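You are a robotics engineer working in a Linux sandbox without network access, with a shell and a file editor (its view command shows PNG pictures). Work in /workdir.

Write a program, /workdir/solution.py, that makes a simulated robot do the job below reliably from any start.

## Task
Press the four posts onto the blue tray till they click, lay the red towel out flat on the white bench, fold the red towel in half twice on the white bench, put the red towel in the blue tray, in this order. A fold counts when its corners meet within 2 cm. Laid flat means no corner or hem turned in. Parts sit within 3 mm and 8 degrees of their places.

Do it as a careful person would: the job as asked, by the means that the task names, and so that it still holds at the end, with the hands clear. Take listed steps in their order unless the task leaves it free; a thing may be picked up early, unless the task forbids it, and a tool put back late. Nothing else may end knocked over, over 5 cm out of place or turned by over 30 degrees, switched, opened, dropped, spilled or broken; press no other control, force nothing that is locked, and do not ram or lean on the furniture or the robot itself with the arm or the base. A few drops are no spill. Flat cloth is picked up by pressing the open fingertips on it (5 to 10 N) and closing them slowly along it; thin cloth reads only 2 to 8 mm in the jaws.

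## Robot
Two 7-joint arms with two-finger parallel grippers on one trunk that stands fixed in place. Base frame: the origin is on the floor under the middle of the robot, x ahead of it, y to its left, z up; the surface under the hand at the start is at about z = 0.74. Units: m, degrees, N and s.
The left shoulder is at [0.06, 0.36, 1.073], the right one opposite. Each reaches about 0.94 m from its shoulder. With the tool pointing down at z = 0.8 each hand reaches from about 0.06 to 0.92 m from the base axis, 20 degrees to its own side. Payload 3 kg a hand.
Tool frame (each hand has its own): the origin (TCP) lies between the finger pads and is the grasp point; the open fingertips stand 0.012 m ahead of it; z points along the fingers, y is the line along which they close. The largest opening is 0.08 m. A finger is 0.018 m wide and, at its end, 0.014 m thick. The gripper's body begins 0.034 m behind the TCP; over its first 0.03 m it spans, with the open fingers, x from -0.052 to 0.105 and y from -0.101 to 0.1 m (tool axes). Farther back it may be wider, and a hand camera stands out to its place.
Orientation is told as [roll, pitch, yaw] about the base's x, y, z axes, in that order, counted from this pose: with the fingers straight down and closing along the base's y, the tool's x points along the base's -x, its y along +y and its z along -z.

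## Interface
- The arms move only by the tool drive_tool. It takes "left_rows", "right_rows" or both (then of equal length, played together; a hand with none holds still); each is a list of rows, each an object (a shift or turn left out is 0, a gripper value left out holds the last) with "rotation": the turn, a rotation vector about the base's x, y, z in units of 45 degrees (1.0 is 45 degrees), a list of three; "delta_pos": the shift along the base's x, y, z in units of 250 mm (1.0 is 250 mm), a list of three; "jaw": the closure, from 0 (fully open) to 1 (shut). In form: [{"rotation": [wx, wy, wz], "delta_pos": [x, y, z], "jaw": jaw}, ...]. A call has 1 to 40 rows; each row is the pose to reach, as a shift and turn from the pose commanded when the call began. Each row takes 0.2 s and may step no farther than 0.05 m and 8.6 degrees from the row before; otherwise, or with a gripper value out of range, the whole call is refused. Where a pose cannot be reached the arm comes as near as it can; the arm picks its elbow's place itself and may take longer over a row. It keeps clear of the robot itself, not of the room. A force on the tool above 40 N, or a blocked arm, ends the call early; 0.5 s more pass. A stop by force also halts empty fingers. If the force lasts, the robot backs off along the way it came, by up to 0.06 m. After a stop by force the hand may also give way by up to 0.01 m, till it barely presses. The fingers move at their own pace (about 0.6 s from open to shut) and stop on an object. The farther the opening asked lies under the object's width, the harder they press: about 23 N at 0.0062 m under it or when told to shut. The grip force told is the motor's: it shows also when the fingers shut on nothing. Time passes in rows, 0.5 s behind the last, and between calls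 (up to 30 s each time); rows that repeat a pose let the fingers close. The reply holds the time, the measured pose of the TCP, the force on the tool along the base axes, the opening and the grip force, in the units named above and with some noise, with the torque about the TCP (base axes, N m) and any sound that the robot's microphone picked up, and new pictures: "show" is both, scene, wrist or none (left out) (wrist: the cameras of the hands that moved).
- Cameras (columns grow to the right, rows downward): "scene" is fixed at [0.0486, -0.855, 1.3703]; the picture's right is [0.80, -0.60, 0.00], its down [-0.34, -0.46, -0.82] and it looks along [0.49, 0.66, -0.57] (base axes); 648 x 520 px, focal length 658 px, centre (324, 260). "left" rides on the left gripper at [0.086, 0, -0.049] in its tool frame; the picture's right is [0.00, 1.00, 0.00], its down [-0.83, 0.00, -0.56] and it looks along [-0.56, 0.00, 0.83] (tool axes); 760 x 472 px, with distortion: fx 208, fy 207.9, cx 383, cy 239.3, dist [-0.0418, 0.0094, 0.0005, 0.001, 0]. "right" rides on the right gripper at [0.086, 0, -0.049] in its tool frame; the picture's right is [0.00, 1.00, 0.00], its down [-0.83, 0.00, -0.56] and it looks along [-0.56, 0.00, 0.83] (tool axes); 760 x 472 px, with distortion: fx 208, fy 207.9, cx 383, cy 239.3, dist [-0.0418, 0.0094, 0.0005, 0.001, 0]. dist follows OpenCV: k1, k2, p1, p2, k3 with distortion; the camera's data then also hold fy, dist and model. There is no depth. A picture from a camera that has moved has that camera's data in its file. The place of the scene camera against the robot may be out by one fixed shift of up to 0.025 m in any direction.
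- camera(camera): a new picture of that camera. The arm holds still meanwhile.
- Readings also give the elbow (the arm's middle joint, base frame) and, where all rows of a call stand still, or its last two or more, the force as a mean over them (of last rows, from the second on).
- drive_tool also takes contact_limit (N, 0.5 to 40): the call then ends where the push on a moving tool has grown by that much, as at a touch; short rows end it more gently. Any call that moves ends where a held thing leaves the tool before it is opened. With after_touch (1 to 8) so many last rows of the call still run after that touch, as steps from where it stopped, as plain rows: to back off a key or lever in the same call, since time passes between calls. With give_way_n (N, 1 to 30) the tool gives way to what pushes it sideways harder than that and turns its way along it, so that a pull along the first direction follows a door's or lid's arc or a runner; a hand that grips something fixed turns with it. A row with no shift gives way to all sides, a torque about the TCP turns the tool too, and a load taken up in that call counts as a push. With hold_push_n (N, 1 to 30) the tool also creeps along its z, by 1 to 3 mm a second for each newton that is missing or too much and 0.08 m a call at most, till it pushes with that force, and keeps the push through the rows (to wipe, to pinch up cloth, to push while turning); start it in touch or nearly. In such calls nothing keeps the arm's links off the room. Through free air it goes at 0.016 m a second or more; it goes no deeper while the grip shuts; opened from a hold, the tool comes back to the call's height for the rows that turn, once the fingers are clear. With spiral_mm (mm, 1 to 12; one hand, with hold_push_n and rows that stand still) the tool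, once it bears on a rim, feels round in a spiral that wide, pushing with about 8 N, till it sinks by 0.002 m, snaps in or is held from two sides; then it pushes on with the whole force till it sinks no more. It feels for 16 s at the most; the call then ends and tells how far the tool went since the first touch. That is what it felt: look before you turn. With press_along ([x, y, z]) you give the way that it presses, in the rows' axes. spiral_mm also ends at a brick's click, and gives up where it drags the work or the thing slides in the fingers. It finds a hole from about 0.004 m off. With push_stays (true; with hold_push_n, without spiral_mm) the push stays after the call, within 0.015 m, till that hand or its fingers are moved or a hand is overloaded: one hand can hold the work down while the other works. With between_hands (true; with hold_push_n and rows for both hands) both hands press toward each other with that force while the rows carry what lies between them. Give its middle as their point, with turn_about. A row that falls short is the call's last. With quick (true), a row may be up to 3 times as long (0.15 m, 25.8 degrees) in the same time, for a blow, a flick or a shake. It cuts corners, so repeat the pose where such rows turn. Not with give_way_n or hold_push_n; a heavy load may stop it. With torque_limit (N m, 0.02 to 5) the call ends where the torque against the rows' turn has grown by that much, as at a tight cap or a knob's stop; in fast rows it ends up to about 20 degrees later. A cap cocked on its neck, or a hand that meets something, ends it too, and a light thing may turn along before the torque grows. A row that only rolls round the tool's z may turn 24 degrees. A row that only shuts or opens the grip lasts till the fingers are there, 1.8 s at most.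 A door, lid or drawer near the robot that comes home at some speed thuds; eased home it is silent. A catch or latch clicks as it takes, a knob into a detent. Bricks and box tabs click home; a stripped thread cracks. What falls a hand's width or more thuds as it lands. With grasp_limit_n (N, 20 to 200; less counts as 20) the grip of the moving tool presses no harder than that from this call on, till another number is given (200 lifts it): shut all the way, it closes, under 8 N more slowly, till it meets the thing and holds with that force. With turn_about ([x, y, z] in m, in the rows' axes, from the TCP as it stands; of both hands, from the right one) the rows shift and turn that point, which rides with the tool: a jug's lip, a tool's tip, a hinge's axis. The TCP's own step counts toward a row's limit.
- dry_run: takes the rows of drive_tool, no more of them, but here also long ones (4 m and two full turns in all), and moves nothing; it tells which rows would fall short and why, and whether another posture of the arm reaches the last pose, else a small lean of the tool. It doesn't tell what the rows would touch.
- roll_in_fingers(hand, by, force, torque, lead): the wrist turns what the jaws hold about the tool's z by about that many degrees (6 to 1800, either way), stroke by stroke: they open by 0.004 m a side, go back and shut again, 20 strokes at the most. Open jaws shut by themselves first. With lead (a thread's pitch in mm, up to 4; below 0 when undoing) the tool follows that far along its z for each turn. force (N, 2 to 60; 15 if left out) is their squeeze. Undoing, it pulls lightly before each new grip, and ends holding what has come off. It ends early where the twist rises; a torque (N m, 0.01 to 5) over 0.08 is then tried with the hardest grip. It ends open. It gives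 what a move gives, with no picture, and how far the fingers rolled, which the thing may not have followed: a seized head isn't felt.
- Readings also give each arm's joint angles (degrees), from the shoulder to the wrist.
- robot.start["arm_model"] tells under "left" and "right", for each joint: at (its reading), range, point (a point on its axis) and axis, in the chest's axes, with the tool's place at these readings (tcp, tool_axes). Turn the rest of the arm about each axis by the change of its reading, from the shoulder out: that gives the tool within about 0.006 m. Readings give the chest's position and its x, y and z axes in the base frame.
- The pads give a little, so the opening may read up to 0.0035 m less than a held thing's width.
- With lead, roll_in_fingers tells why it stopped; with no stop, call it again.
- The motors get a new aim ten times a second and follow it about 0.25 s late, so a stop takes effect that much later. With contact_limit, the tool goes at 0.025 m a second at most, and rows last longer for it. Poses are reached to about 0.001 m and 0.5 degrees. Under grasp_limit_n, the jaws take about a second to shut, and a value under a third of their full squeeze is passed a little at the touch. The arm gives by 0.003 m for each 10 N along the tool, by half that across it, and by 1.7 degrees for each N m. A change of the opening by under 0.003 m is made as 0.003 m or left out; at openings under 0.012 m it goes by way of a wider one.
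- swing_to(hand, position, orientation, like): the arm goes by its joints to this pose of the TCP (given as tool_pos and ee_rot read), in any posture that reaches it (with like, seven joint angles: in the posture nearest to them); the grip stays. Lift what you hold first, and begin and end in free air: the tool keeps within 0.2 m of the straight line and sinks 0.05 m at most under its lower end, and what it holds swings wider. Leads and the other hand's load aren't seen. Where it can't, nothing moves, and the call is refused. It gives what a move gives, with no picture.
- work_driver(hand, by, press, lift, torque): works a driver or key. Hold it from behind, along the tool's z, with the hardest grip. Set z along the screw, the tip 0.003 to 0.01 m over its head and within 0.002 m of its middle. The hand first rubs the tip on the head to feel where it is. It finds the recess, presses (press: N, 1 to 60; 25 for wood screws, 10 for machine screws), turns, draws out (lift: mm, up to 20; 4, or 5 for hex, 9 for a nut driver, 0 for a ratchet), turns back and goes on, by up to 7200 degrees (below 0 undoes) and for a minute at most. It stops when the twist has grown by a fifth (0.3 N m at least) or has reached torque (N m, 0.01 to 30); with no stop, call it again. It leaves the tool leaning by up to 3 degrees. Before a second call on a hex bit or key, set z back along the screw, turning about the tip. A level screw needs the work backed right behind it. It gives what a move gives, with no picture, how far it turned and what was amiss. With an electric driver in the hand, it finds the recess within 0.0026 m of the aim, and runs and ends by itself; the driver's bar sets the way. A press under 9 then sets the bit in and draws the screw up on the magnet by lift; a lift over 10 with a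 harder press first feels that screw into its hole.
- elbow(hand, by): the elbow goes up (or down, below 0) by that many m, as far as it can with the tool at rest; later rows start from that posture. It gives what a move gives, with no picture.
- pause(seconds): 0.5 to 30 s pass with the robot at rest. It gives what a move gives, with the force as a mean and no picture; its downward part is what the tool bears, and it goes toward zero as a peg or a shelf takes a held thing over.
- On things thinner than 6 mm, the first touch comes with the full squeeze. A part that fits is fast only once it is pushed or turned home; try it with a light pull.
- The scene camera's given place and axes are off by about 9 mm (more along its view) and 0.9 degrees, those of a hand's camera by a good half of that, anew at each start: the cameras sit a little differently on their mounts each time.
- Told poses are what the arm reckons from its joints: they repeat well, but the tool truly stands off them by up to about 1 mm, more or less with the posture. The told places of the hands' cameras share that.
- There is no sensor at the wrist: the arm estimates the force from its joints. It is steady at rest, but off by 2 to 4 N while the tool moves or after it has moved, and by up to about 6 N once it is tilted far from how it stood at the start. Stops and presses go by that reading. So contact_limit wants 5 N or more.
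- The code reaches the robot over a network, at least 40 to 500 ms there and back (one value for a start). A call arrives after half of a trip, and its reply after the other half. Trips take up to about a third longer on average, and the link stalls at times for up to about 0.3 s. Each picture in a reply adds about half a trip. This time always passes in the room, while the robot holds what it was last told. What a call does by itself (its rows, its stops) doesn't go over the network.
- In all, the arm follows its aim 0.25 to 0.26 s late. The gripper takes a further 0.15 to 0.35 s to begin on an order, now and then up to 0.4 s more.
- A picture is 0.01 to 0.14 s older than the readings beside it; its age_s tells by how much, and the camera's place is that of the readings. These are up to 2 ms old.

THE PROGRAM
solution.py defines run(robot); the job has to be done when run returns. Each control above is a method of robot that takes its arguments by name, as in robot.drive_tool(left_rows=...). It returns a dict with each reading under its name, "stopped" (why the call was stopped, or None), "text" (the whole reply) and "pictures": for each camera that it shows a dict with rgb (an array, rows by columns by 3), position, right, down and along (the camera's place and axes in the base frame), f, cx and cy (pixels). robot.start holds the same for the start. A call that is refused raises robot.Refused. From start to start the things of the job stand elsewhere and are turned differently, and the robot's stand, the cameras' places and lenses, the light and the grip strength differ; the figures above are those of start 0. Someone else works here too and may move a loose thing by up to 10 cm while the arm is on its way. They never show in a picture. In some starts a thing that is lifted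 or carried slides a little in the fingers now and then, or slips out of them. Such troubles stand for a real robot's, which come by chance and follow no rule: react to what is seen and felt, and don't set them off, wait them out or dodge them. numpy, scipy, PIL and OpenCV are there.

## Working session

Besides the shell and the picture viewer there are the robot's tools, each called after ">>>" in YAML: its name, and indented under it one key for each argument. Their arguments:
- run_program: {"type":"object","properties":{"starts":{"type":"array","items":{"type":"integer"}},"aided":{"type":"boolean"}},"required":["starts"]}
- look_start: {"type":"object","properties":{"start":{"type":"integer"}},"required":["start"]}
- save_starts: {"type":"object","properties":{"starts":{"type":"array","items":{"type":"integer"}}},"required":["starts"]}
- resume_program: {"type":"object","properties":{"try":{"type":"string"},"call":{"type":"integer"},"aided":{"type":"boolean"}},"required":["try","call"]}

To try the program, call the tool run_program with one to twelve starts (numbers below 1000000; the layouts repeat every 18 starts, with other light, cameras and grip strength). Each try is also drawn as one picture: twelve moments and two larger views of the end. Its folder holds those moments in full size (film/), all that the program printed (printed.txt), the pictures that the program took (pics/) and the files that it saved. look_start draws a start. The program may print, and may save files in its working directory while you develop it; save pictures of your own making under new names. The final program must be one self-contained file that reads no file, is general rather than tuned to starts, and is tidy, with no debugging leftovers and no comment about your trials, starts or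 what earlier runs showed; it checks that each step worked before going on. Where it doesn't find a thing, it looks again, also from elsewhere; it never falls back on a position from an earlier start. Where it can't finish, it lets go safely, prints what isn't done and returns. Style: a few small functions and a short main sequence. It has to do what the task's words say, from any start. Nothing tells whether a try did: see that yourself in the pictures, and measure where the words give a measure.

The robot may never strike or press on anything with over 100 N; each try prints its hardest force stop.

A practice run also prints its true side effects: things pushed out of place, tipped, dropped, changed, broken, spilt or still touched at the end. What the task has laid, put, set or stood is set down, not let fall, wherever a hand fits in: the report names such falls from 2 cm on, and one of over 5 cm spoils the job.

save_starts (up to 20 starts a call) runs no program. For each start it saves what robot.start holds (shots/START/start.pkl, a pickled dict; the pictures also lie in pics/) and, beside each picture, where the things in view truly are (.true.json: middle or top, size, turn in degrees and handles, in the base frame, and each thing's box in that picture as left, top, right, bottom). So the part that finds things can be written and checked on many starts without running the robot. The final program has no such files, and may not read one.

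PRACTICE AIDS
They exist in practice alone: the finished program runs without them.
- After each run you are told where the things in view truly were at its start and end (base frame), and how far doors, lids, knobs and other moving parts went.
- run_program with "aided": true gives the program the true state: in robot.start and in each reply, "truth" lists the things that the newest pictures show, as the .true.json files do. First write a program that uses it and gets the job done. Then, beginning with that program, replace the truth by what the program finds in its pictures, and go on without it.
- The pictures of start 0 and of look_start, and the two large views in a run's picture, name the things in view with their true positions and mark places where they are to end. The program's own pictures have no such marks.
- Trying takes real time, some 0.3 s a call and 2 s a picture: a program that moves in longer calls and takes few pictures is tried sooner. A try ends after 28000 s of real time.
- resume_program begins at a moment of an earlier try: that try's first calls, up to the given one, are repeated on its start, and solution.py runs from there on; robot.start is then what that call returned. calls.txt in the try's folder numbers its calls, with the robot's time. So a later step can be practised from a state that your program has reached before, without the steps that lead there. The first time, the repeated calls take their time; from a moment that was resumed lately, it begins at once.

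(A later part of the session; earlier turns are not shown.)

View /workdir/dev/s88_108.jpg

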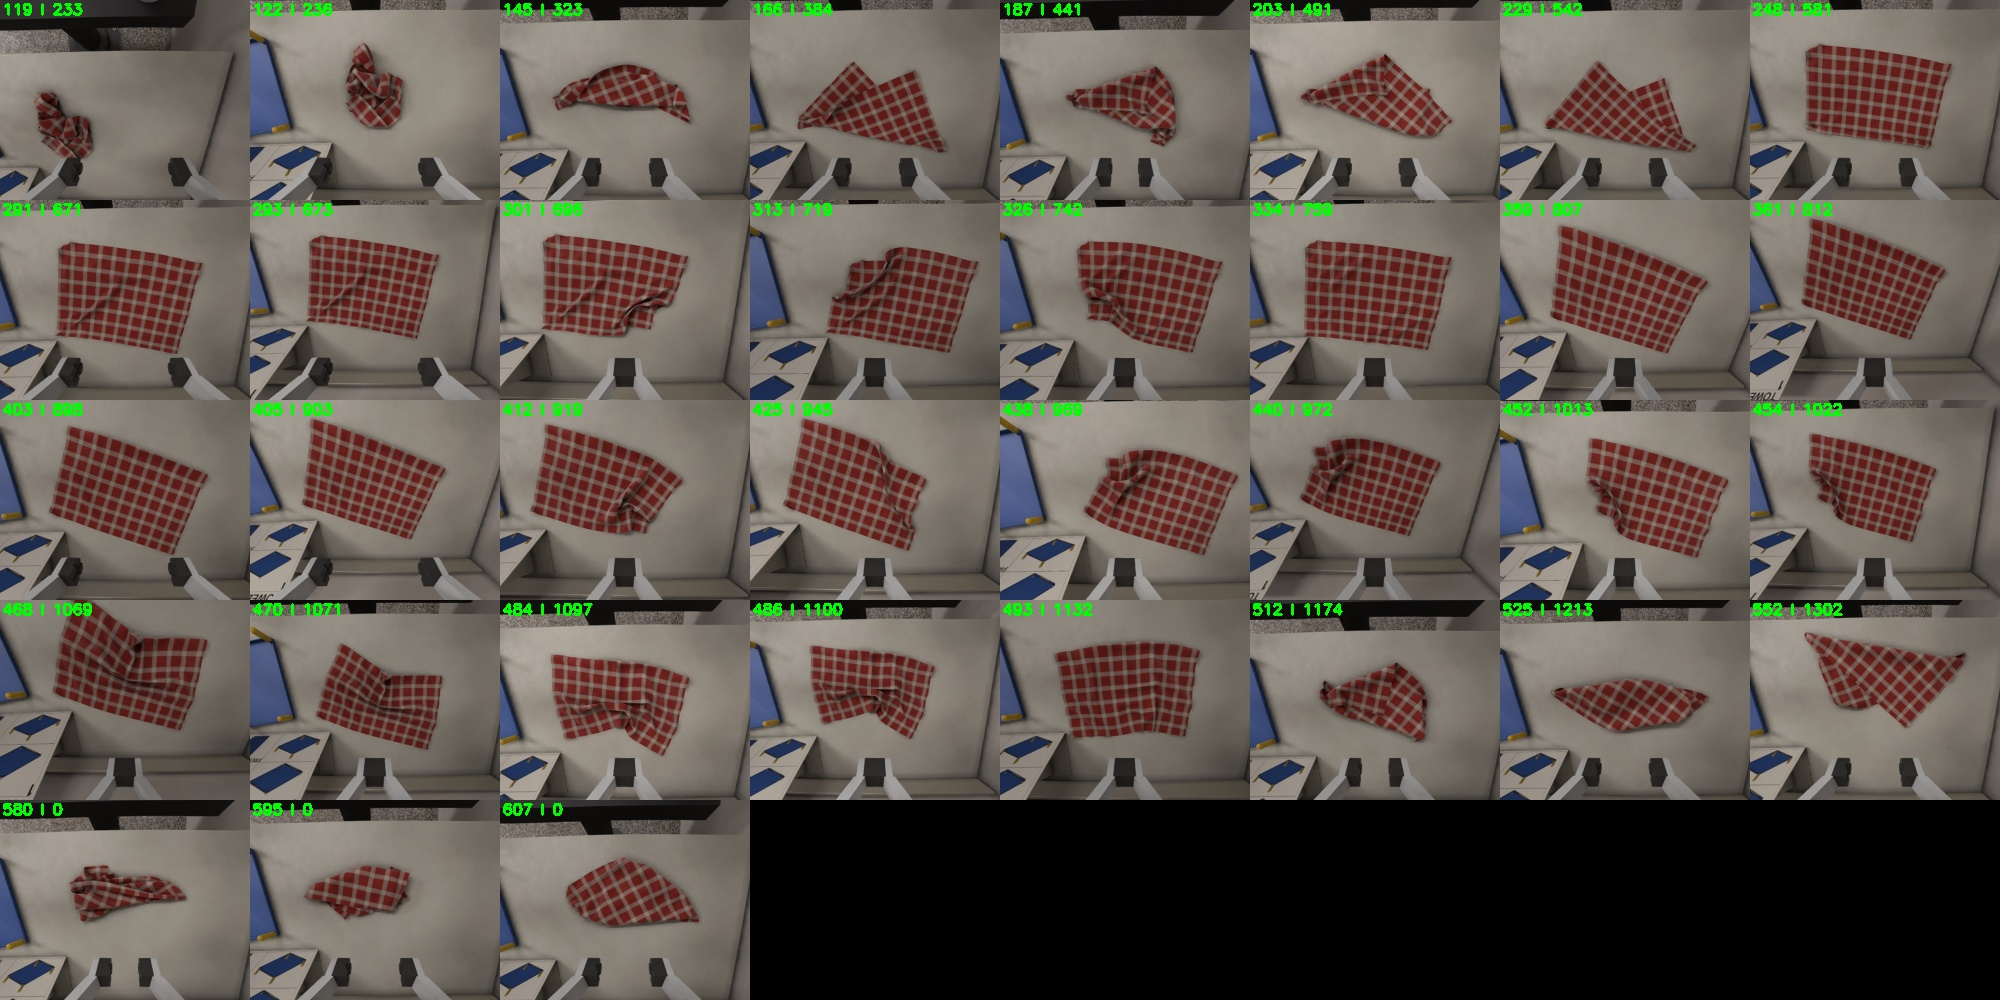

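View /workdir/dev/s88_109.jpg

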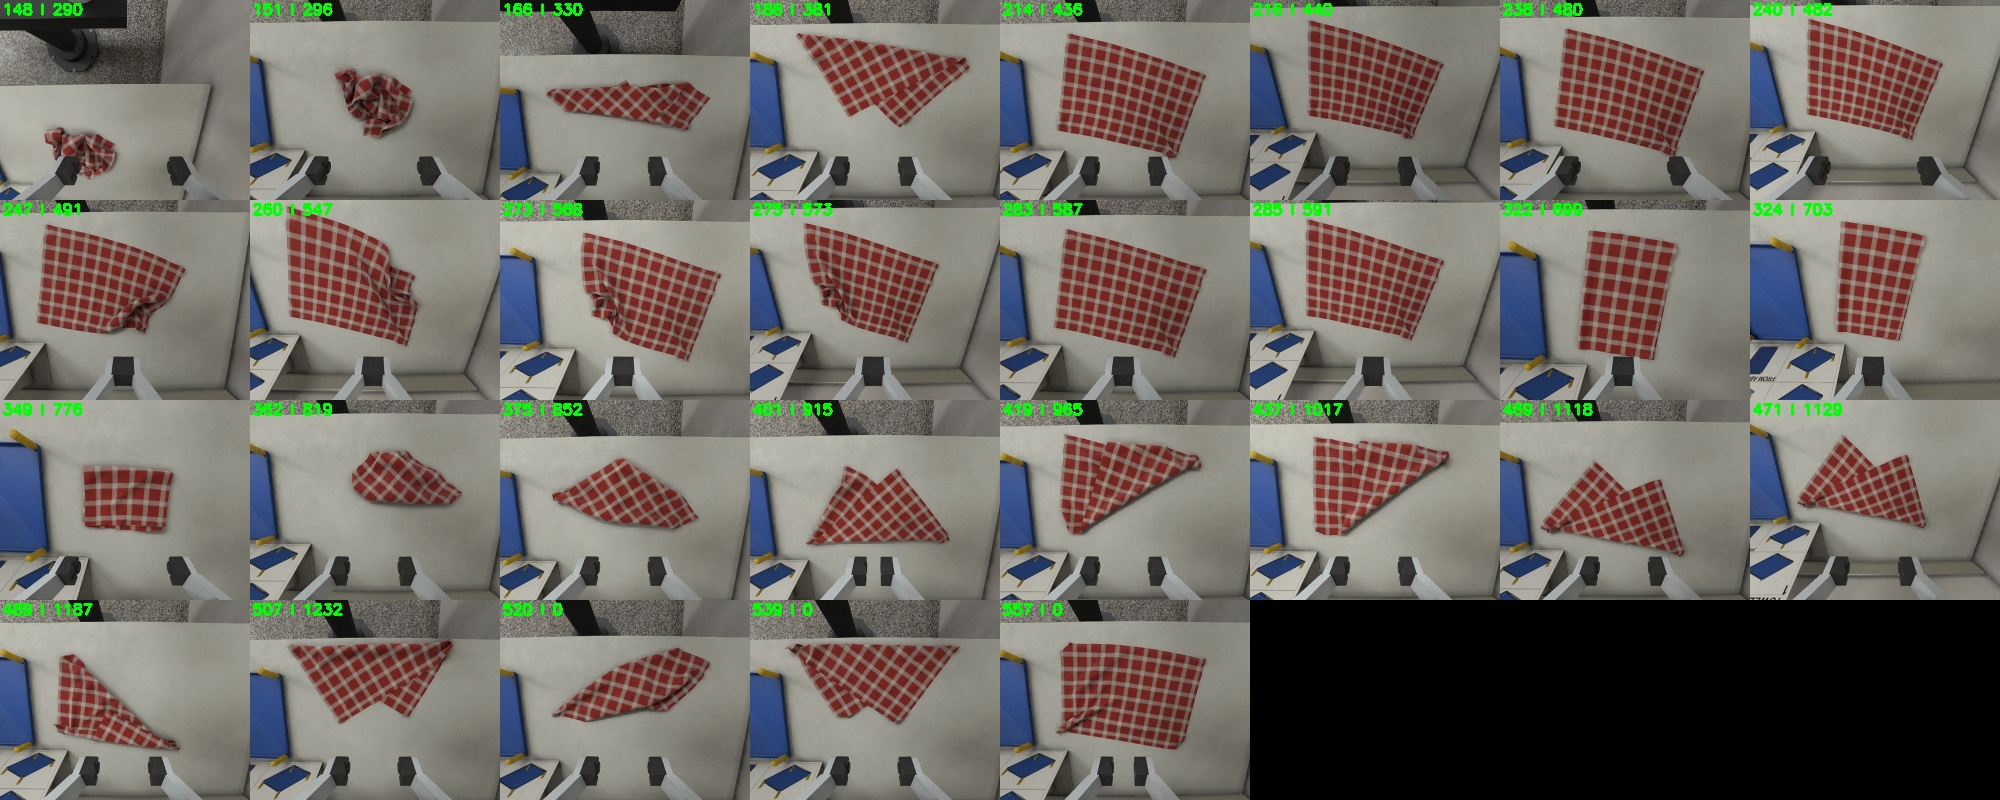

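View /workdir/dev/s88_110.jpg

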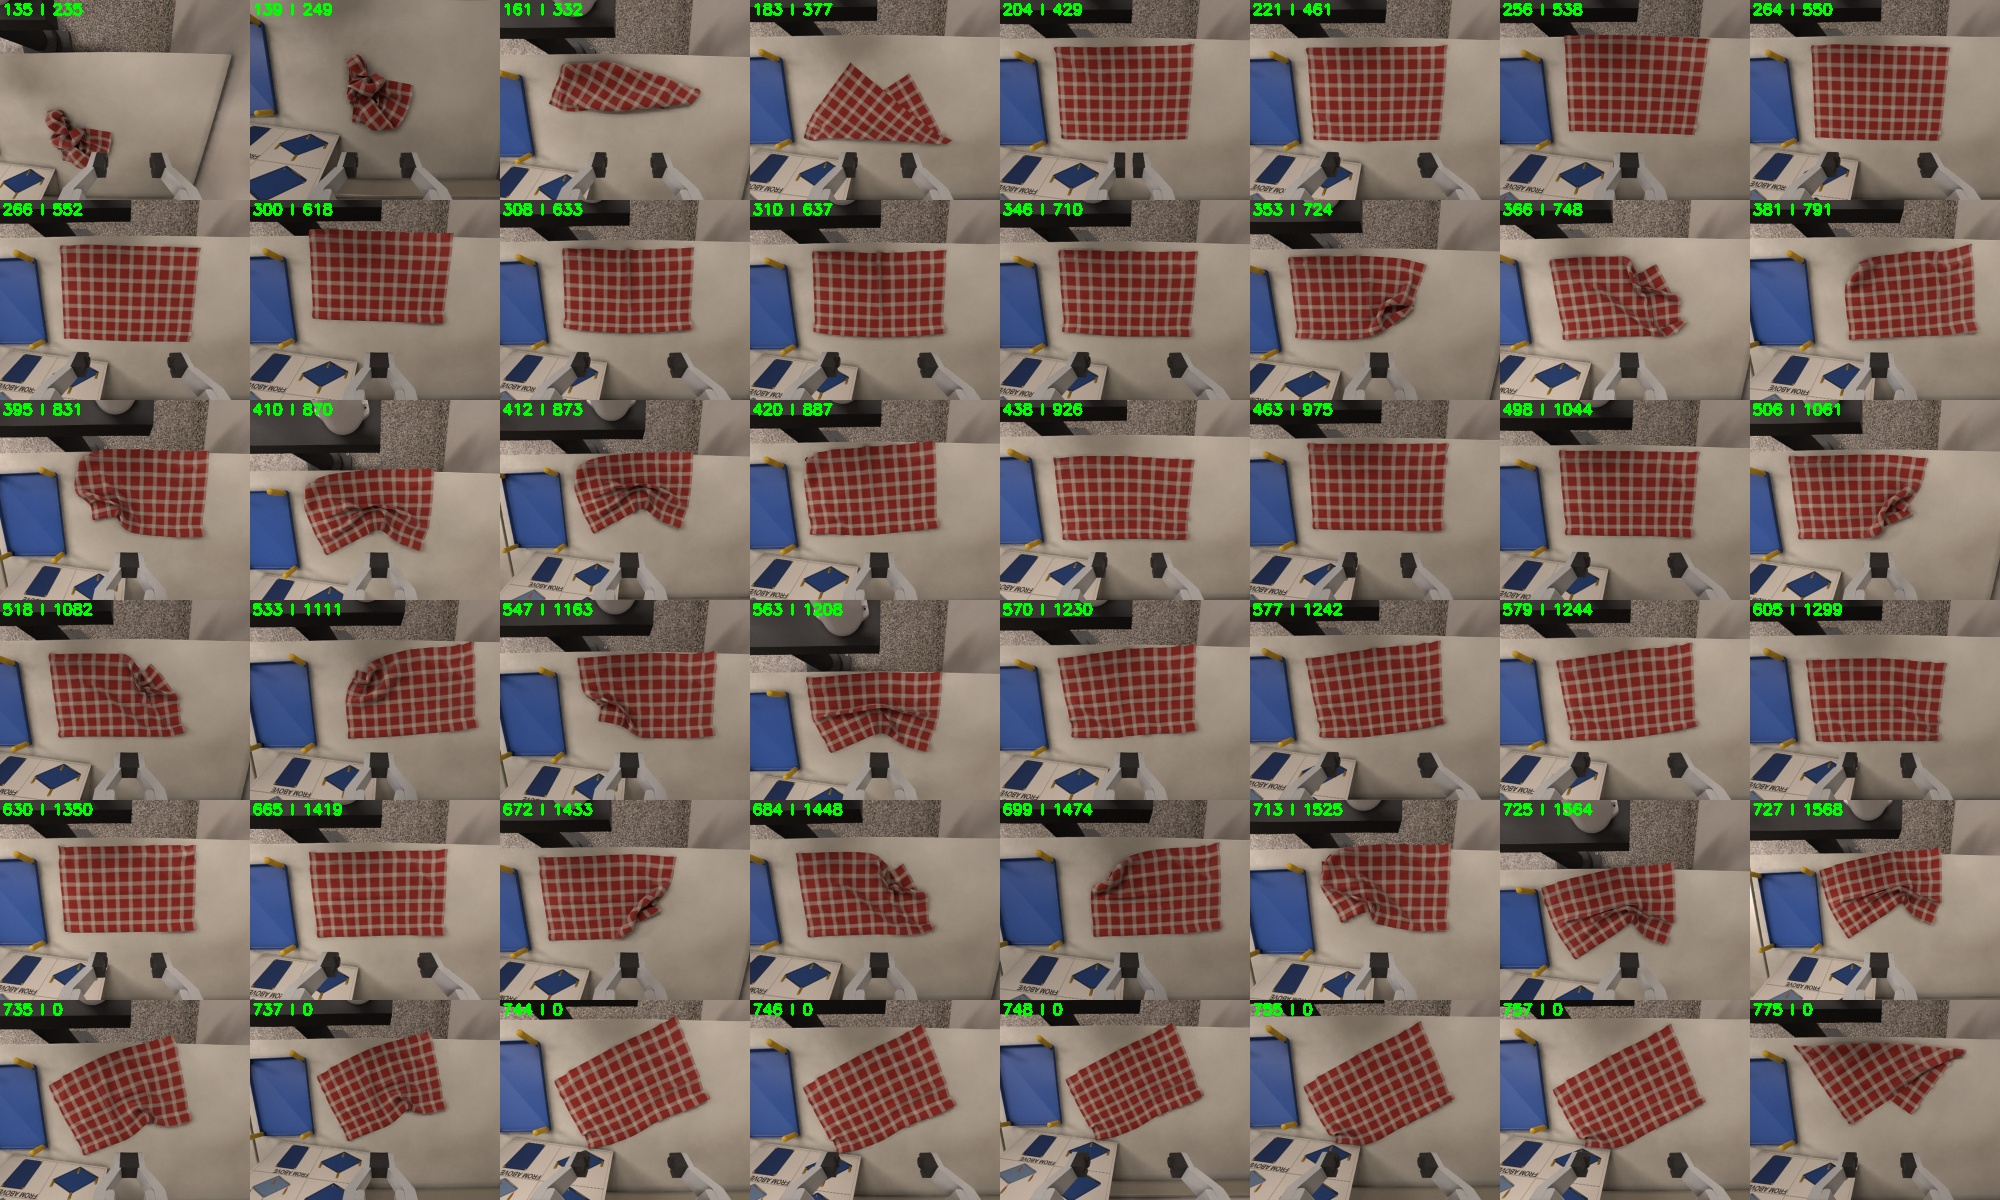

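View /workdir/dev/s88_124.jpg

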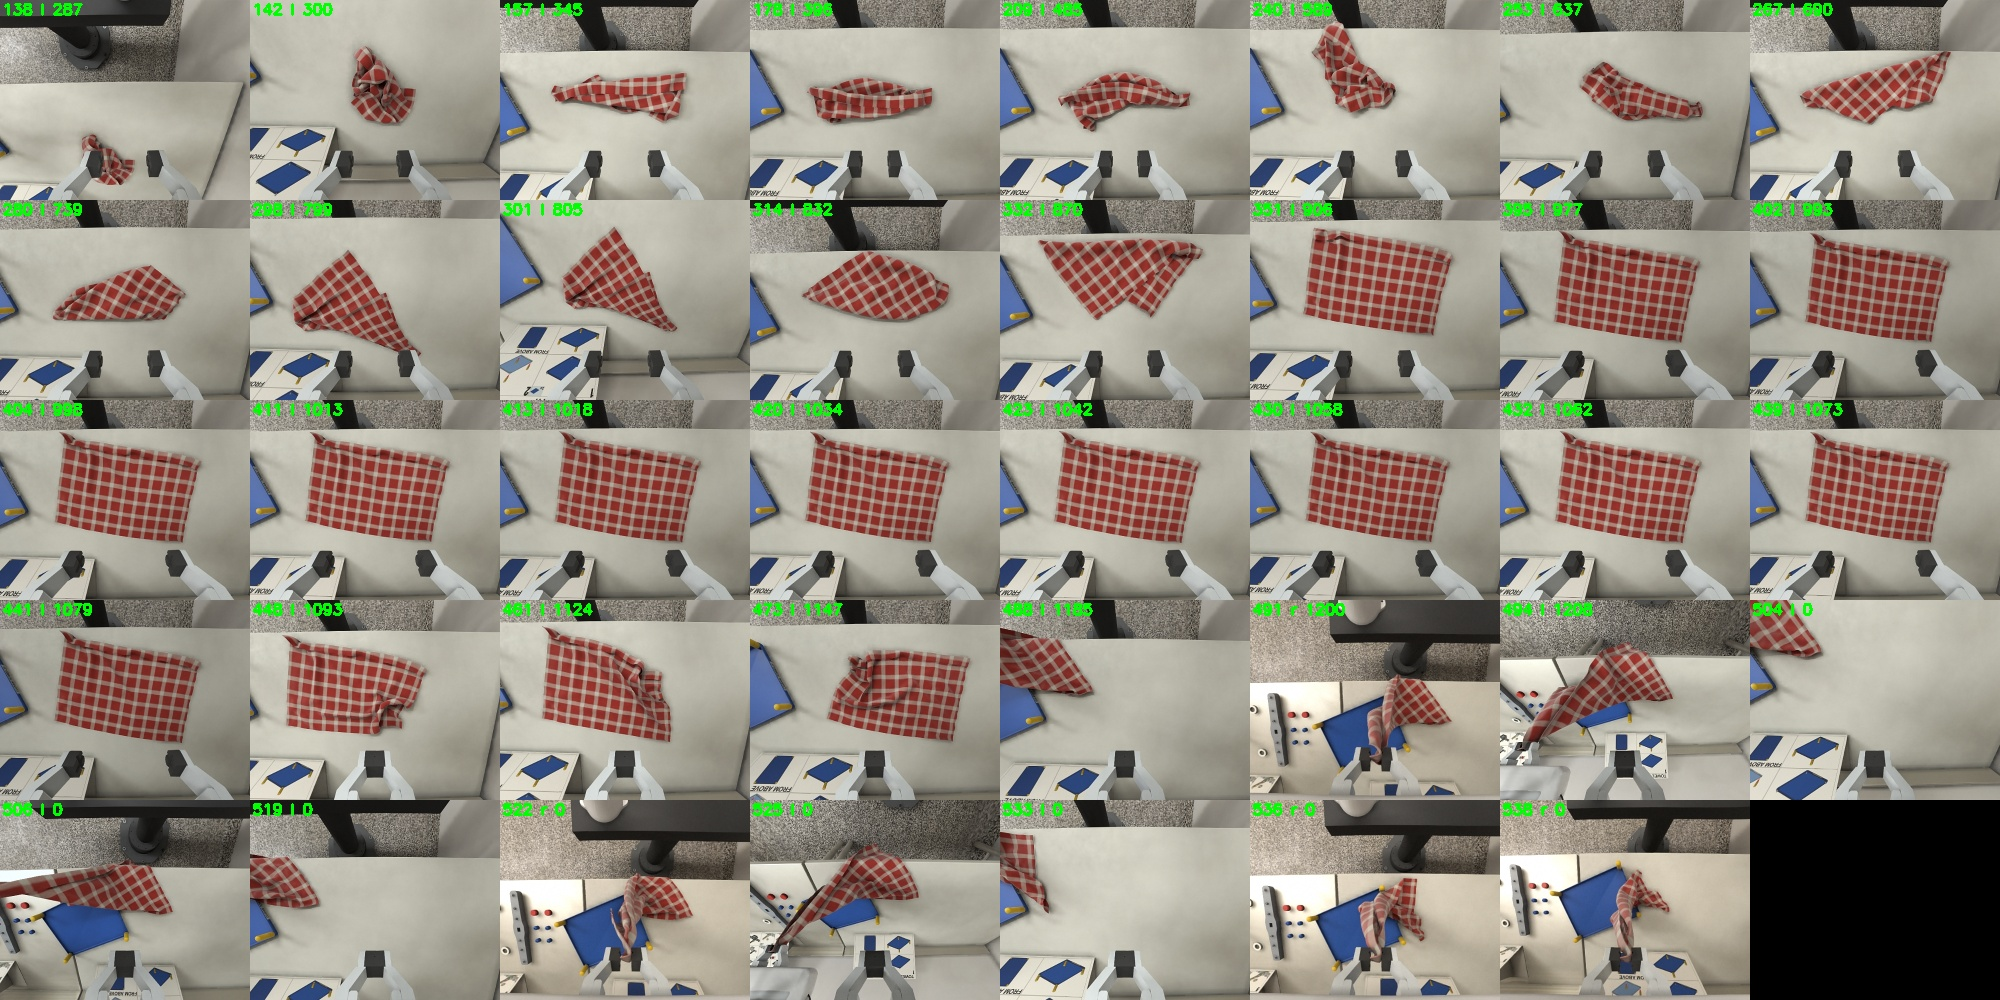

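View /workdir/dev/s88_120.jpg

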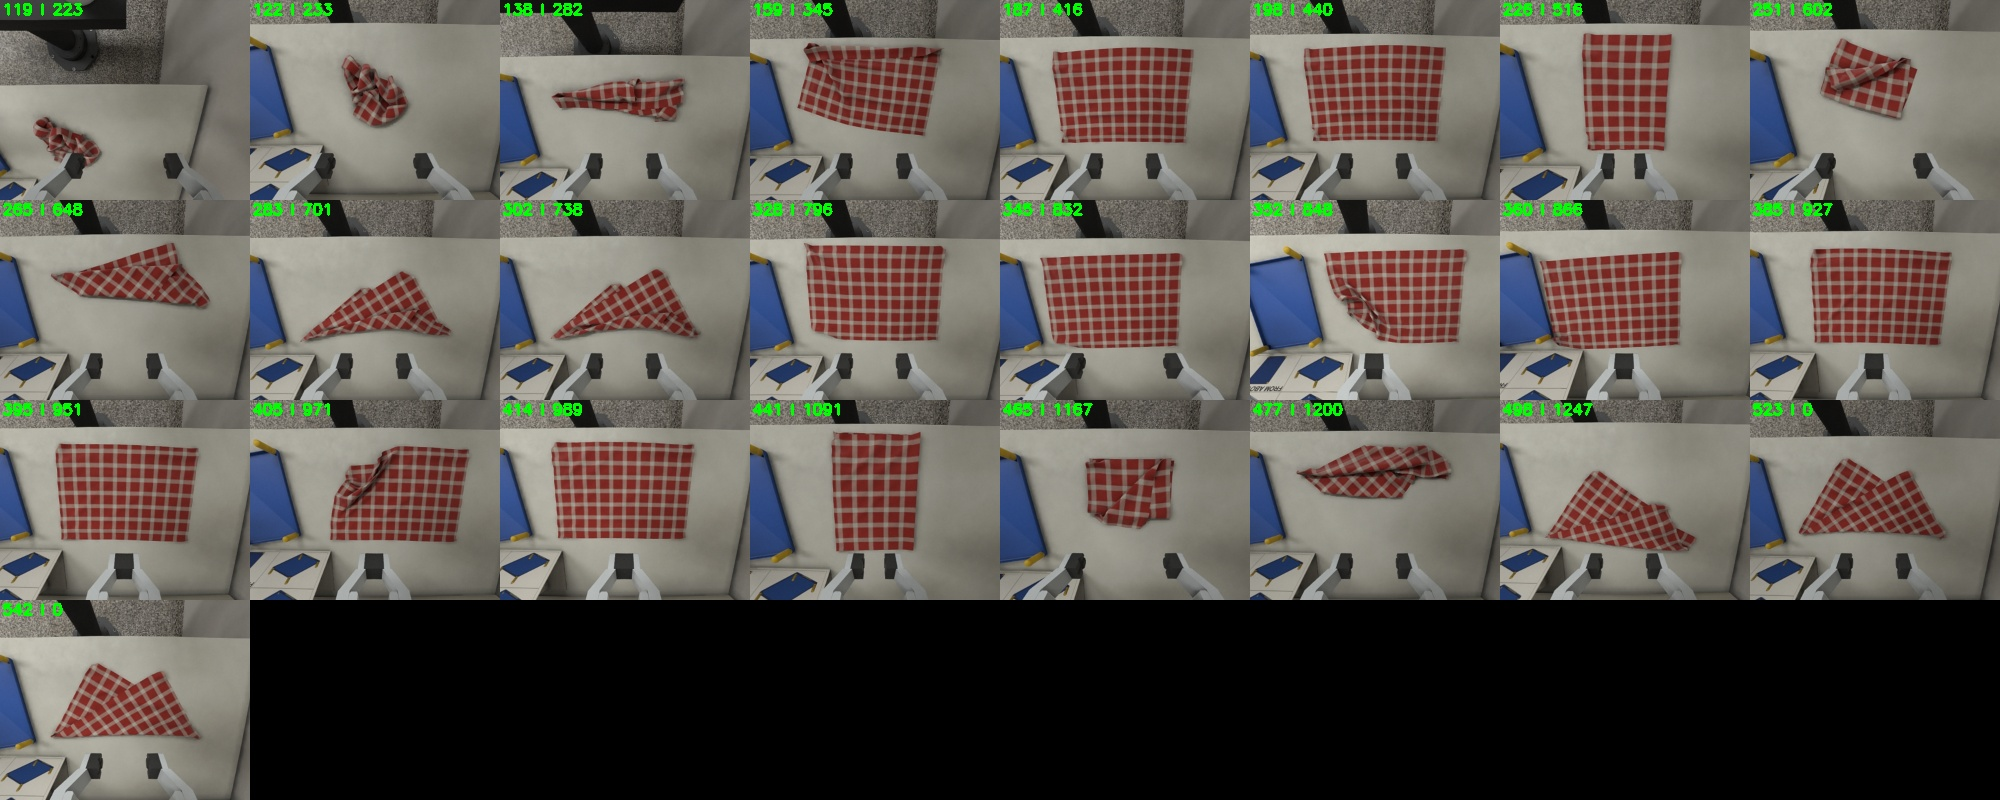

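View /workdir/dev/s88_111.jpg

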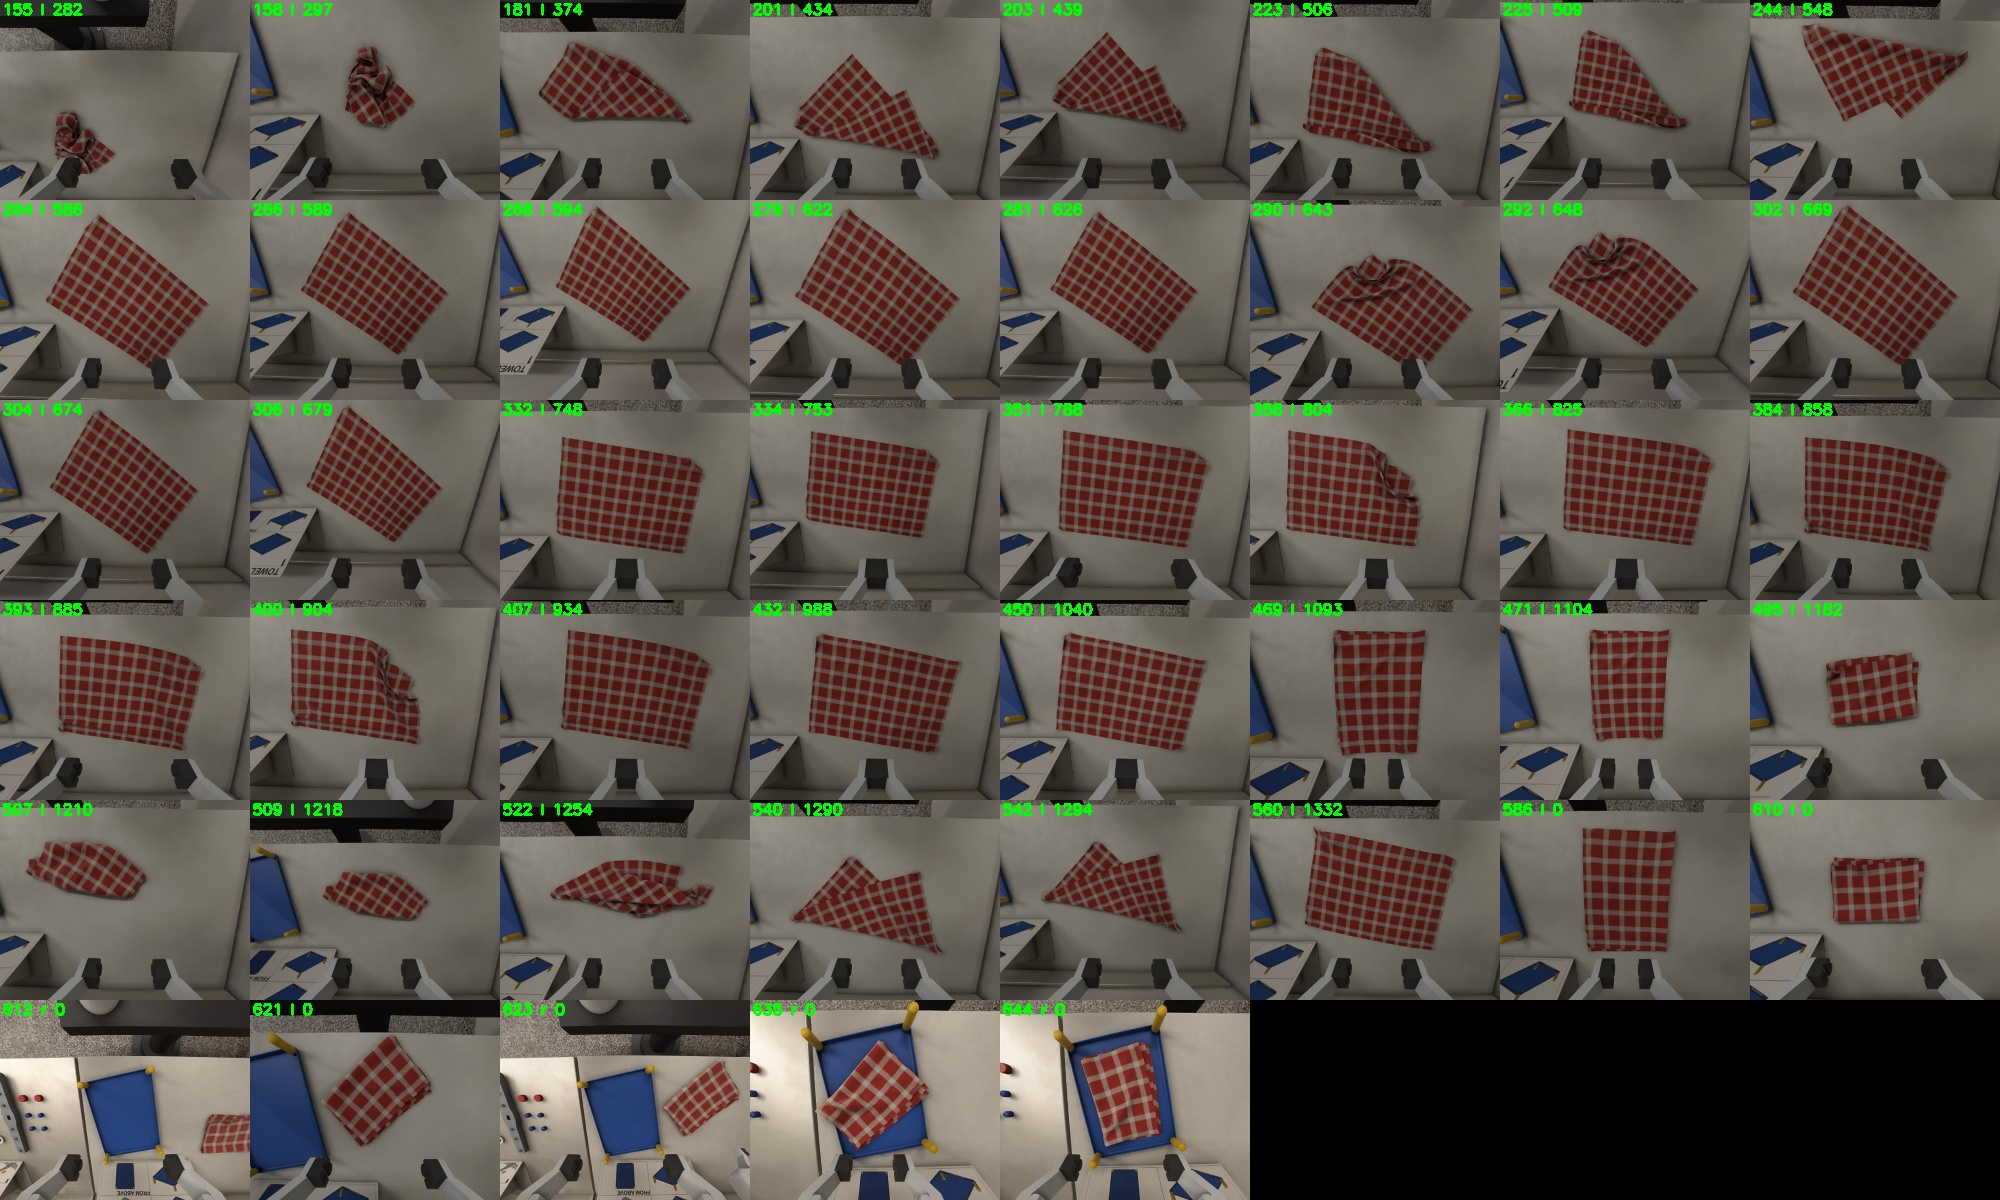

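```bash
cd /workdir; awk '$2>930 && $2<1100' runs/088_start124/calls.txt | cut -c1-200; echo; grep -n "def park" -A32 src/10_core.py; echo; tail -25 runs/088_start110/calls.txt | cut -c1-200
```

```text
366 930.8 s drive_tool
367 933.0 s swing_to
368 933.2 s camera
369 934.5 s swing_to
370 934.6 s camera
371 937.4 s swing_to
372 939.4 s drive_tool
373 941.6 s drive_tool
374 942.9 s drive_tool
375 944.8 s drive_tool
376 947.1 s swing_to
377 947.3 s camera
378 948.5 s swing_to
379 948.7 s camera
380 951.5 s swing_to
381 953.5 s drive_tool
382 955.9 s drive_tool
383 957.2 s drive_tool
384 959.3 s drive_tool
385 961.5 s swing_to
386 961.7 s camera
387 963.0 s swing_to
388 963.2 s camera
389 966.1 s swing_to
390 968.0 s drive_tool
391 970.3 s drive_tool
392 972.8 s drive_tool
393 974.7 s drive_tool
394 977.0 s swing_to
395 977.2 s camera
396 980.0 s swing_to
397 981.9 s drive_tool
398 984.2 s drive_tool
399 986.7 s drive_tool
400 988.8 s drive_tool
401 991.5 s swing_to
402 993.4 s drive_tool
403 995.6 s drive_tool
404 998.1 s drive_tool
405 1000.0 s drive_tool
406 1002.8 s swing_to
407 1003.1 s camera
408 1006.7 s swing_to
409 1008.6 s drive_tool
410 1010.9 s drive_tool
411 1013.3 s drive_tool
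412 1015.2 s drive_tool
413 1018.2 s swing_to
414 1020.8 s drive_tool
415 1023.1 s drive_tool
416 1025.7 s drive_tool
417 1027.5 s drive_tool
418 1030.4 s swing_to
419 1030.6 s camera
420 1034.3 s swing_to
421 1036.9 s swing_to
422 1039.3 s drive_tool
423 1041.6 s drive_tool
424 1044.1 s drive_tool
425 1046.0 s drive_tool
426 1048.5 s swing_to
427 1051.2 s swing_to
428 1053.1 s drive_tool
429 1055.4 s drive_tool
430 1057.9 s drive_tool
431 1059.8 s drive_tool
432 1062.5 s swing_to
433 1062.6 s camera
434 1065.6 s swing_to
435 1067.3 s swing_to
436 1067.5 s camera
437 1069.6 s swing_to
438 1072.5 s swing_to
439 1072.7 s camera
440 1076.2 s swing_to
441 1078.9 s swing_to
442 1080.8 s drive_tool
443 1083.0 s drive_tool
444 1085.5 s drive_tool
445 1087.6 s drive_tool
446 1090.3 s swing_to
447 1093.1 s swing_to
448 1093.3 s camera
449 1095.6 s swing_to
450 1095.7 s camera
451 1099.6 s swing_to

257:    def park(self):
258-        """Take the hand up and to its own side of the work."""
259-        if np.linalg.norm((self.pose - self.home)[:3]) < .01 or self.take_up(self.plan([[self.home]])) is not None:
260-            return
261-        self.move([[*self.pose[:2], max(1, self.pose[2]), self.pose[3], 15]])
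262-        if self.take_up(self.plan([[self.home]]) + self.plan([[self.home]], swing=False)) is None:
263-            raise Unfinished(f'the {self.name} hand could not be moved aside')
264-
265-    def move(self, way, **options):
266-        return self.cell.drive({self: way}, **options)
267-
268-    def set_jaws(self, openings, **options):
269-        rows = [{'jaw': float(1 - opening / MAX_OPENING)} for opening in openings]
270-        return self.cell.call('drive_tool', **{f'{self.name}_rows': rows}, **options)
271-
272-    def look(self):
273-        picture = self.cell.call('camera', camera=self.name)['pictures'][self.name]
274-        keep(self.name, (picture, self.cell.readings.get('truth'), self.mount, self.pose))  # DEV
275-        return View(picture, self.mount)
276-
277-    def look_at(self, spot, distance, yaws=(0,), tilts=(15, 0, -15, -30)):
278-        """A picture of a spot on the bench, from as steep above as the arm can manage; or None."""
279-        ways, extra = [], []
280-        for yaw, tilt in itertools.product(yaws, tilts):
281-            axes = tool_axes([0, 0, 0, yaw, tilt])
282-            eye = np.array([*spot, BENCH]) - distance * axes @ [-.36, 0, .93]
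283-            ways.append([(*(eye - axes @ CAMERA), yaw, tilt)])
284-            extra.append((tilts[0] - tilt) / 15)
285-        return None if self.swing(ways, extra=extra) is None else self.look()
286-
287-
288-class Cell:
289-    """The robot and what is known of the things round it."""

704 1492.4 s drive_tool
705 1496.8 s drive_tool
706 1499.1 s drive_tool
707 1504.7 s drive_tool
708 1513.2 s drive_tool
709 1515.1 s drive_tool
710 1517.1 s swing_to
711 1521.1 s swing_to
712 1521.2 s camera
713 1525.0 s swing_to
714 1527.0 s swing_to
715 1527.1 s camera
716 1527.4 s camera
717 1528.6 s drive_tool
718 1530.6 s drive_tool
719 1539.5 s drive_tool
720 1543.7 s drive_tool
721 1544.6 s drive_tool
722 1549.6 s drive_tool
723 1550.4 s drive_tool
724 1555.9 s drive_tool
725 1563.9 s drive_tool
726 1566.0 s drive_tool
727 1567.6 s drive_tool
728 1570.0 s swing_to
```

```bash
cd /workdir && python3 - <<'E'
import cv2,numpy as np
def t(s,n):
    im=cv2.imread(f'runs/088_start{s}/pics/{n}_left.png')[50:320,200:560]
    im=cv2.resize(im,None,fx=2,fy=2,interpolation=cv2.INTER_CUBIC)
    im=np.clip(im.astype(float)*1.5,0,255).astype(np.uint8)
    cv2.putText(im,f'{s} {n}',(4,20),0,.7,(0,255,0),2); return im
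cv2.imwrite('dev/s88_close.jpg',np.vstack([np.hstack([t(110,221),t(110,346)]),np.hstack([t(110,463),t(108,403)]),np.hstack([t(120,198),t(110,665)])]))
E
diff dev/src_087/60_towel.py src/60_towel.py; diff dev/src_087/70_fold.py src/70_fold.py; diff dev/src_087/50_cloth.py src/50_cloth.py; grep -n "slide(" src/*.py; sed -n 288,345p src/10_core.py; ls dev/*.py
```

```text
22c22
<     for _ in range(6):
---
>     for look in range(8):
25c25
<         if towel and towel.area > .01 and not towel.cut.any() and np.linalg.norm(towel.middle - spot) < .15:
---
>         if towel and towel.area > .01 and (look > 4 or not towel.cut.any() and np.linalg.norm(towel.middle - spot) < .15):
29c29,30
<             spot, distance = towel.middle, min(distance + .05, .5)
---
>             unseen = towel.rim[towel.cut].mean(0) if towel.cut.any() else towel.middle
>             spot, distance = .85 * towel.middle + .15 * unseen, min(distance + .05, .5)
172a174,181
> def long_sides(corners):
>     return corners[1:3], [corners[3], corners[0]]
> 
> 
> def side_middles(corners):
>     return [Corner((a.tip + b.tip) / 2, bearing(b.tip - a.tip) - 90, 0, 1) for a, b in long_sides(corners)]
> 
> 
175c184
<     options = [(cost + 40 * (pair[0].blunt + pair[1].blunt), *rest) for pair in (corners[1:3], [corners[3], corners[0]])
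---
>     options = [(cost + 40 * (pair[0].blunt + pair[1].blunt), *rest) for pair in long_sides(corners)
207a217,228
> def tug(cell, corner):
>     """Drag a corner inward, which rolls out whatever is tucked under it, and draw it back by its very edge."""
>     outward = heading(corner.outward)
>     run = .1 * slide(cell, corner.tip - .085 * outward, corner.tip - .185 * outward)
>     if run:
>         rim = look_at_towel(cell, corner.tip - .25 * outward).rim
>         ahead, aside = ((rim - corner.tip) @ spin(corner.outward)).T
>         edge = np.argmax(ahead - .7 * np.abs(aside))
>         goal = corner.tip + (np.clip(ahead[edge] + run, 0, .045) - .016) * outward
>         slide(cell, rim[edge] - .02 * outward, np.maximum(goal, [cell.front + .015, -np.inf]))
> 
> 
224c245
<     """Lay the towel out flat, with no corner or hem turned in."""
---
>     """Lay the towel out flat. A corner or hem that is turned in is wiped, then tugged, and then the towel is laid anew."""
236c257
<         slack, spot = .009 if mends < 4 else .0125, towel.middle
---
>         slack, spot = (.009 if mends < 6 else .0125) * cell.leeway, towel.middle
239a261,262
>             if faults(corners, .014):
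>                 print('A corner of the towel may be turned in, and there is little time to mend that.')
241,244c264,266
<         mends += 1
<         if mends % 2:
<             for corner in faulty:
<                 wipe(cell, corner)
---
>         if mends % 3 < 2:
>             for corner in faulty + (side_middles(corners) if len(faulty) == 4 else []):
>                 (wipe, tug)[mends % 3](cell, corner)
246c268,269
<             spot = lay_again(cell, towel, corners, tried, flip=mends % 4 > 0)
---
>             spot = lay_again(cell, towel, corners, tried, flip=mends % 2 == 0)
>         mends += 1
8,31d7
< def slide(cell, start, goal, turn):
<     """Press the open fingertips on the towel's middle, and shift and turn it. Tells what part of that one hand could do."""
<     height = floor_at(cell, start) - BENCH + .004
<     for part in (1, .5, .25):
<         choices = []
<         for arm in (cell.left, cell.right):
<             lines = [[leaning(arm, start + along * (goal - start), height, yaw + along * turn) for along in np.linspace(0, part, 4)]
<                      for yaw in range(0, 360, 30)]
<             ways = [[above(line[0]), *line, above(line[-1])] for line in lines]
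<             choices += [(cost, arm, ways) for cost, _, _ in arm.plan(ways, swing=False, alone=True, count=1)]
<         for _, arm, ways in sorted(choices, key=lambda choice: choice[0]):
<             arm.other.park()
<             way = arm.swing(ways)
<             if way is not None:
<                 arm.move([raised(way[1], .03), raised(way[1], .004)], speed=.12, opening=MAX_OPENING)
<                 push = {**pressing([arm], 5), 'press_along': [0, 0, -1]}
<                 arm.set_jaws([MAX_OPENING] * 8, **push)
<                 arm.move(raised(way[2:-1], arm.pose[2] - way[1, 2]), speed=.06, **push)
<                 arm.move([raised(arm.pose, .03), above(arm.pose)], speed=.12)
<                 log('SLID', arm.name, part, start, goal, turn)  # DEV
<                 return part
<     raise Unfinished('the towel lies out of reach')
< 
< 
39c15,17
<     part = slide(cell, middle + lead, goal + lead, 1.05 * turn)
---
>     part = slide(cell, middle + lead, goal + lead, 1.05 * turn, MAX_OPENING)
>     if not part:
>         raise Unfinished('the towel lies out of reach')
92,94c70,71
<     sides = [Corner((a.tip + b.tip) / 2, bearing(b.tip - a.tip) - 90, 0, 1) for a, b in (corners[1:3], [corners[3], corners[0]])]
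<     options = []
<     for (across, shared), side in itertools.product(both_hands(cell, [(middle, CreaseHold.pinch) for middle in sides]), (90, -90)):
---
>     options, places = [], [(middle, CreaseHold.pinch) for middle in side_middles(corners)]
>     for (across, shared), side in itertools.product(both_hands(cell, places), (90, -90)):
228,235d204
< def corners_meet(cell, flaw):
<     """Whether a fold will do. The less time there is to make it again, the more is let pass."""
<     passes = flaw < 1 + min(cell.time_used, 1) ** 2
<     if passes and flaw > 1.3:
<         print('The corners of a fold may not quite meet, and there is little time to make it again.')
<     return passes
< 
< 
238c207
<     to (0) or by the other (180). Returns its outline and the way that the crease faces, or None."""
---
>     to (0) or by the other (180). Returns its outline and the way that the crease faces; or None, with a poor fold pulled open."""
264c233,236
<             if held and corners_meet(cell, flaw_of_fold(hold, size, towel, folded)):
---
>             flaw = flaw_of_fold(hold, size, towel, folded)
>             if held and flaw < cell.leeway:
>                 if flaw > 1.3:
>                     print('The corners of a fold may not quite meet, and there is little time to make it again.')
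81a82,105
> def slide(cell, start, goal, turn=0, opening=0):
>     """Press the fingertips on the towel, and shift and turn them. Tells what part of that one hand could do."""
>     height = floor_at(cell, start) - BENCH + .004
>     for part in (1, .5, .25):
>         choices = []
>         for arm in (cell.left, cell.right):
>             lines = [[leaning(arm, start + along * (goal - start), height, yaw + along * turn) for along in np.linspace(0, part, 4)]
>                      for yaw in range(0, 360, 30)]
>             ways = [[above(line[0]), *line, above(line[-1])] for line in lines]
>             choices += [(cost, arm, ways) for cost, _, _ in arm.plan(ways, swing=False, alone=True, count=1)]
>         for _, arm, ways in sorted(choices, key=lambda choice: choice[0]):
>             arm.other.park()
>             way = arm.swing(ways)
>             if way is not None:
>                 arm.move([raised(way[1], .03), raised(way[1], .004)], speed=.12, opening=opening)
>                 push = {**pressing([arm], 5), 'press_along': [0, 0, -1]}
>                 arm.set_jaws([opening] * 8, **push)
>                 arm.move(raised(way[2:-1], arm.pose[2] - way[1, 2]), speed=.06, **push)
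>                 arm.move([raised(arm.pose, .03), above(arm.pose)], speed=.12)
>                 log('SLID', arm.name, part, start, goal, turn)  # DEV
>                 return part
>     return 0
> 
> 
src/50_cloth.py:82:def slide(cell, start, goal, turn=0, opening=0):
src/60_towel.py:220:    run = .1 * slide(cell, corner.tip - .085 * outward, corner.tip - .185 * outward)
src/60_towel.py:226:        slide(cell, rim[edge] - .02 * outward, np.maximum(goal, [cell.front + .015, -np.inf]))
src/70_fold.py:15:    part = slide(cell, middle + lead, goal + lead, 1.05 * turn, MAX_OPENING)
class Cell:
    """The robot and what is known of the things round it."""

    def __init__(self, robot):
        self.robot, self.readings = robot, dict(robot.start)
        self.left, self.right = Arm(self, 'left'), Arm(self, 'right')
        self.tray = self.leaflet = self.heap = self.front = self.end = None
        self.loose, self.fitted, self.began = [], [], time.time()

    def call(self, control, **arguments):
        if time.time() - T0 > LIMIT[0]: raise TimeoutError('real time is up')  # DEV
        reply = getattr(self.robot, control)(**arguments)
        self.readings.update(reply)
        if reply.get('stopped') or 'hold_push_n' in arguments:
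            self.left.aim = self.right.aim = None
        if control != 'camera':  # DEV
            for arm in (self.left, self.right):  # DEV
                if f'{arm.name}_rows' in arguments or arguments.get('hand') == arm.name: log('  t', reply['time_s'], arm.name, arm.pose, 'F', arm.read('ft_force'), 'w', arm.read('grip_width'), arm.read('grip_force'), 'q', arm.read('joint angles').round())  # DEV
            extra = [l for l in reply['text'].split('\n') if not l.startswith(('left', 'right', 'chest', 'time_s', 'stops so'))]  # DEV
            if extra: log('     ', extra)  # DEV
        return reply

    def drive(self, ways, speed=.22, opening=None, ease=0, **options):
        """Move one arm or both through their waypoints, eased over so many rows; stops early where a call is stopped."""
        arms = list(ways)
        paths = densify(np.array([[arm.pose, *ways[arm]] for arm in arms], float), speed * .2, 24 if options.get('quick') else 8)
        while True:
            turned = np.abs(paths[:, :40 - ease, 3] - [[arm.pose[3]] for arm in arms]).max(0)
            count = max(1, np.cumprod(turned < 160).sum())
            rows = {}
            for arm, path in zip(arms, paths[:, :count]):
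                place, axes = arm.origin
                padded = np.vstack([*[arm.pose] * ease, path, *[path[-1]] * ease])
                path = np.mean([padded[lag:lag + count + ease] for lag in range(ease + 1)], 0)
                turns = Rotation.from_matrix(tool_axes(path) @ axes.T).as_rotvec(degrees=True) / 45
                shifts = (path[:, :3] - place) / .25
                jaw = {} if opening is None else {'jaw': float(1 - opening / MAX_OPENING)}
                rows[f'{arm.name}_rows'] = [{'delta_pos': s.tolist(), 'rotation': t.tolist(), **jaw}
                                            for s, t in zip(shifts, turns)]
                arm.yaw, arm.aim = (arm.pose[3] + path[-1, 3]) / 2, None if arm.aim is None else path[-1]
            reply = self.call('drive_tool', **rows, **options)
            for arm in arms:
                arm.yaw = arm.pose[3]
            paths = paths[:, count:]
            if reply['stopped'] or not paths.shape[1]:
                return reply
            if any(np.linalg.norm(path[0, :3] - arm.pose[:3]) > .049 for arm, path in zip(arms, paths)):
                return {**reply, 'stopped': 'the arm fell short'}

    @property
    def time_used(self):
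        return (time.time() - self.began) / PATIENCE

    @property
    def leeway(self):
        """By what factor a flaw may exceed its limit: the less time there is to mend it, the more."""
        return 1 + min(self.time_used, 1) ** 3

dev/base0.py
dev/chain.py
dev/chopt.py
dev/e1.py
dev/e2.py
dev/e83.py
dev/e84.py
dev/e85.py
dev/e87.py
dev/e88.py
dev/fe.py
dev/feas.py
dev/fitik.py
dev/geo.py
dev/grid.py
dev/kin.py
dev/line50.py
dev/line60.py
dev/lint.py
dev/m1.py
dev/m_posts.py
dev/mont.py
dev/off.py
dev/old50.py
dev/old60.py
dev/pads.py
dev/pe.py
dev/ps.py
dev/pv.py
dev/pw.py
dev/pz.py
dev/seq.py
dev/sheet88.py
dev/show.py
dev/sm.py
dev/st.py
dev/sub.py
dev/t1.py
dev/t2.py
dev/t3.py
dev/t4.py
dev/t5.py
dev/tA.py
dev/tA2.py
dev/tA3.py
dev/tA4.py
dev/tA5.py
dev/tA6.py
dev/tA7.py
dev/tB.py
dev/tB1.py
dev/tB2.py
dev/tC.py
dev/tC1.py
dev/tC2.py
dev/tD.py
dev/tD1.py
dev/tD2.py
dev/tD3.py
dev/tD4.py
dev/tD5.py
dev/tD6.py
dev/tD7.py
dev/tD8.py
dev/tE.py
dev/tE1.py
dev/tE2.py
dev/tE3.py
dev/tF.py
dev/tF1.py
dev/tF2.py
dev/tF3.py
dev/tF4.py
dev/tF5.py
dev/tF6.py
dev/tF7.py
dev/tG.py
dev/tH.py
dev/tI.py
dev/tJ.py
dev/tK.py
dev/tL.py
dev/tM.py
dev/tN.py
dev/tO.py
dev/tP.py
dev/tQ.py
dev/tR.py
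dev/tS.py
dev/tT.py
dev/tU.py
dev/tV.py
dev/tW.py
dev/tX.py
dev/tY.py
dev/tZ.py
dev/tcal.py
dev/tdiag.py
dev/tleaf.py
dev/tout.py
dev/tplan.py
dev/tshape.py
dev/tshow.py
dev/tvis.py
dev/vis.py
dev/w50.py
dev/w60.py
dev/wrist.py
dev/x1.py
dev/x10.py
dev/x2.py
dev/x3.py
dev/x4.py
dev/x5.py
dev/x6.py
dev/x7.py
dev/x8.py
dev/x9.py
dev/x_base.py
dev/x_fold.py
dev/y50.py
dev/y60.py
dev/z50.py
dev/z60.py
```

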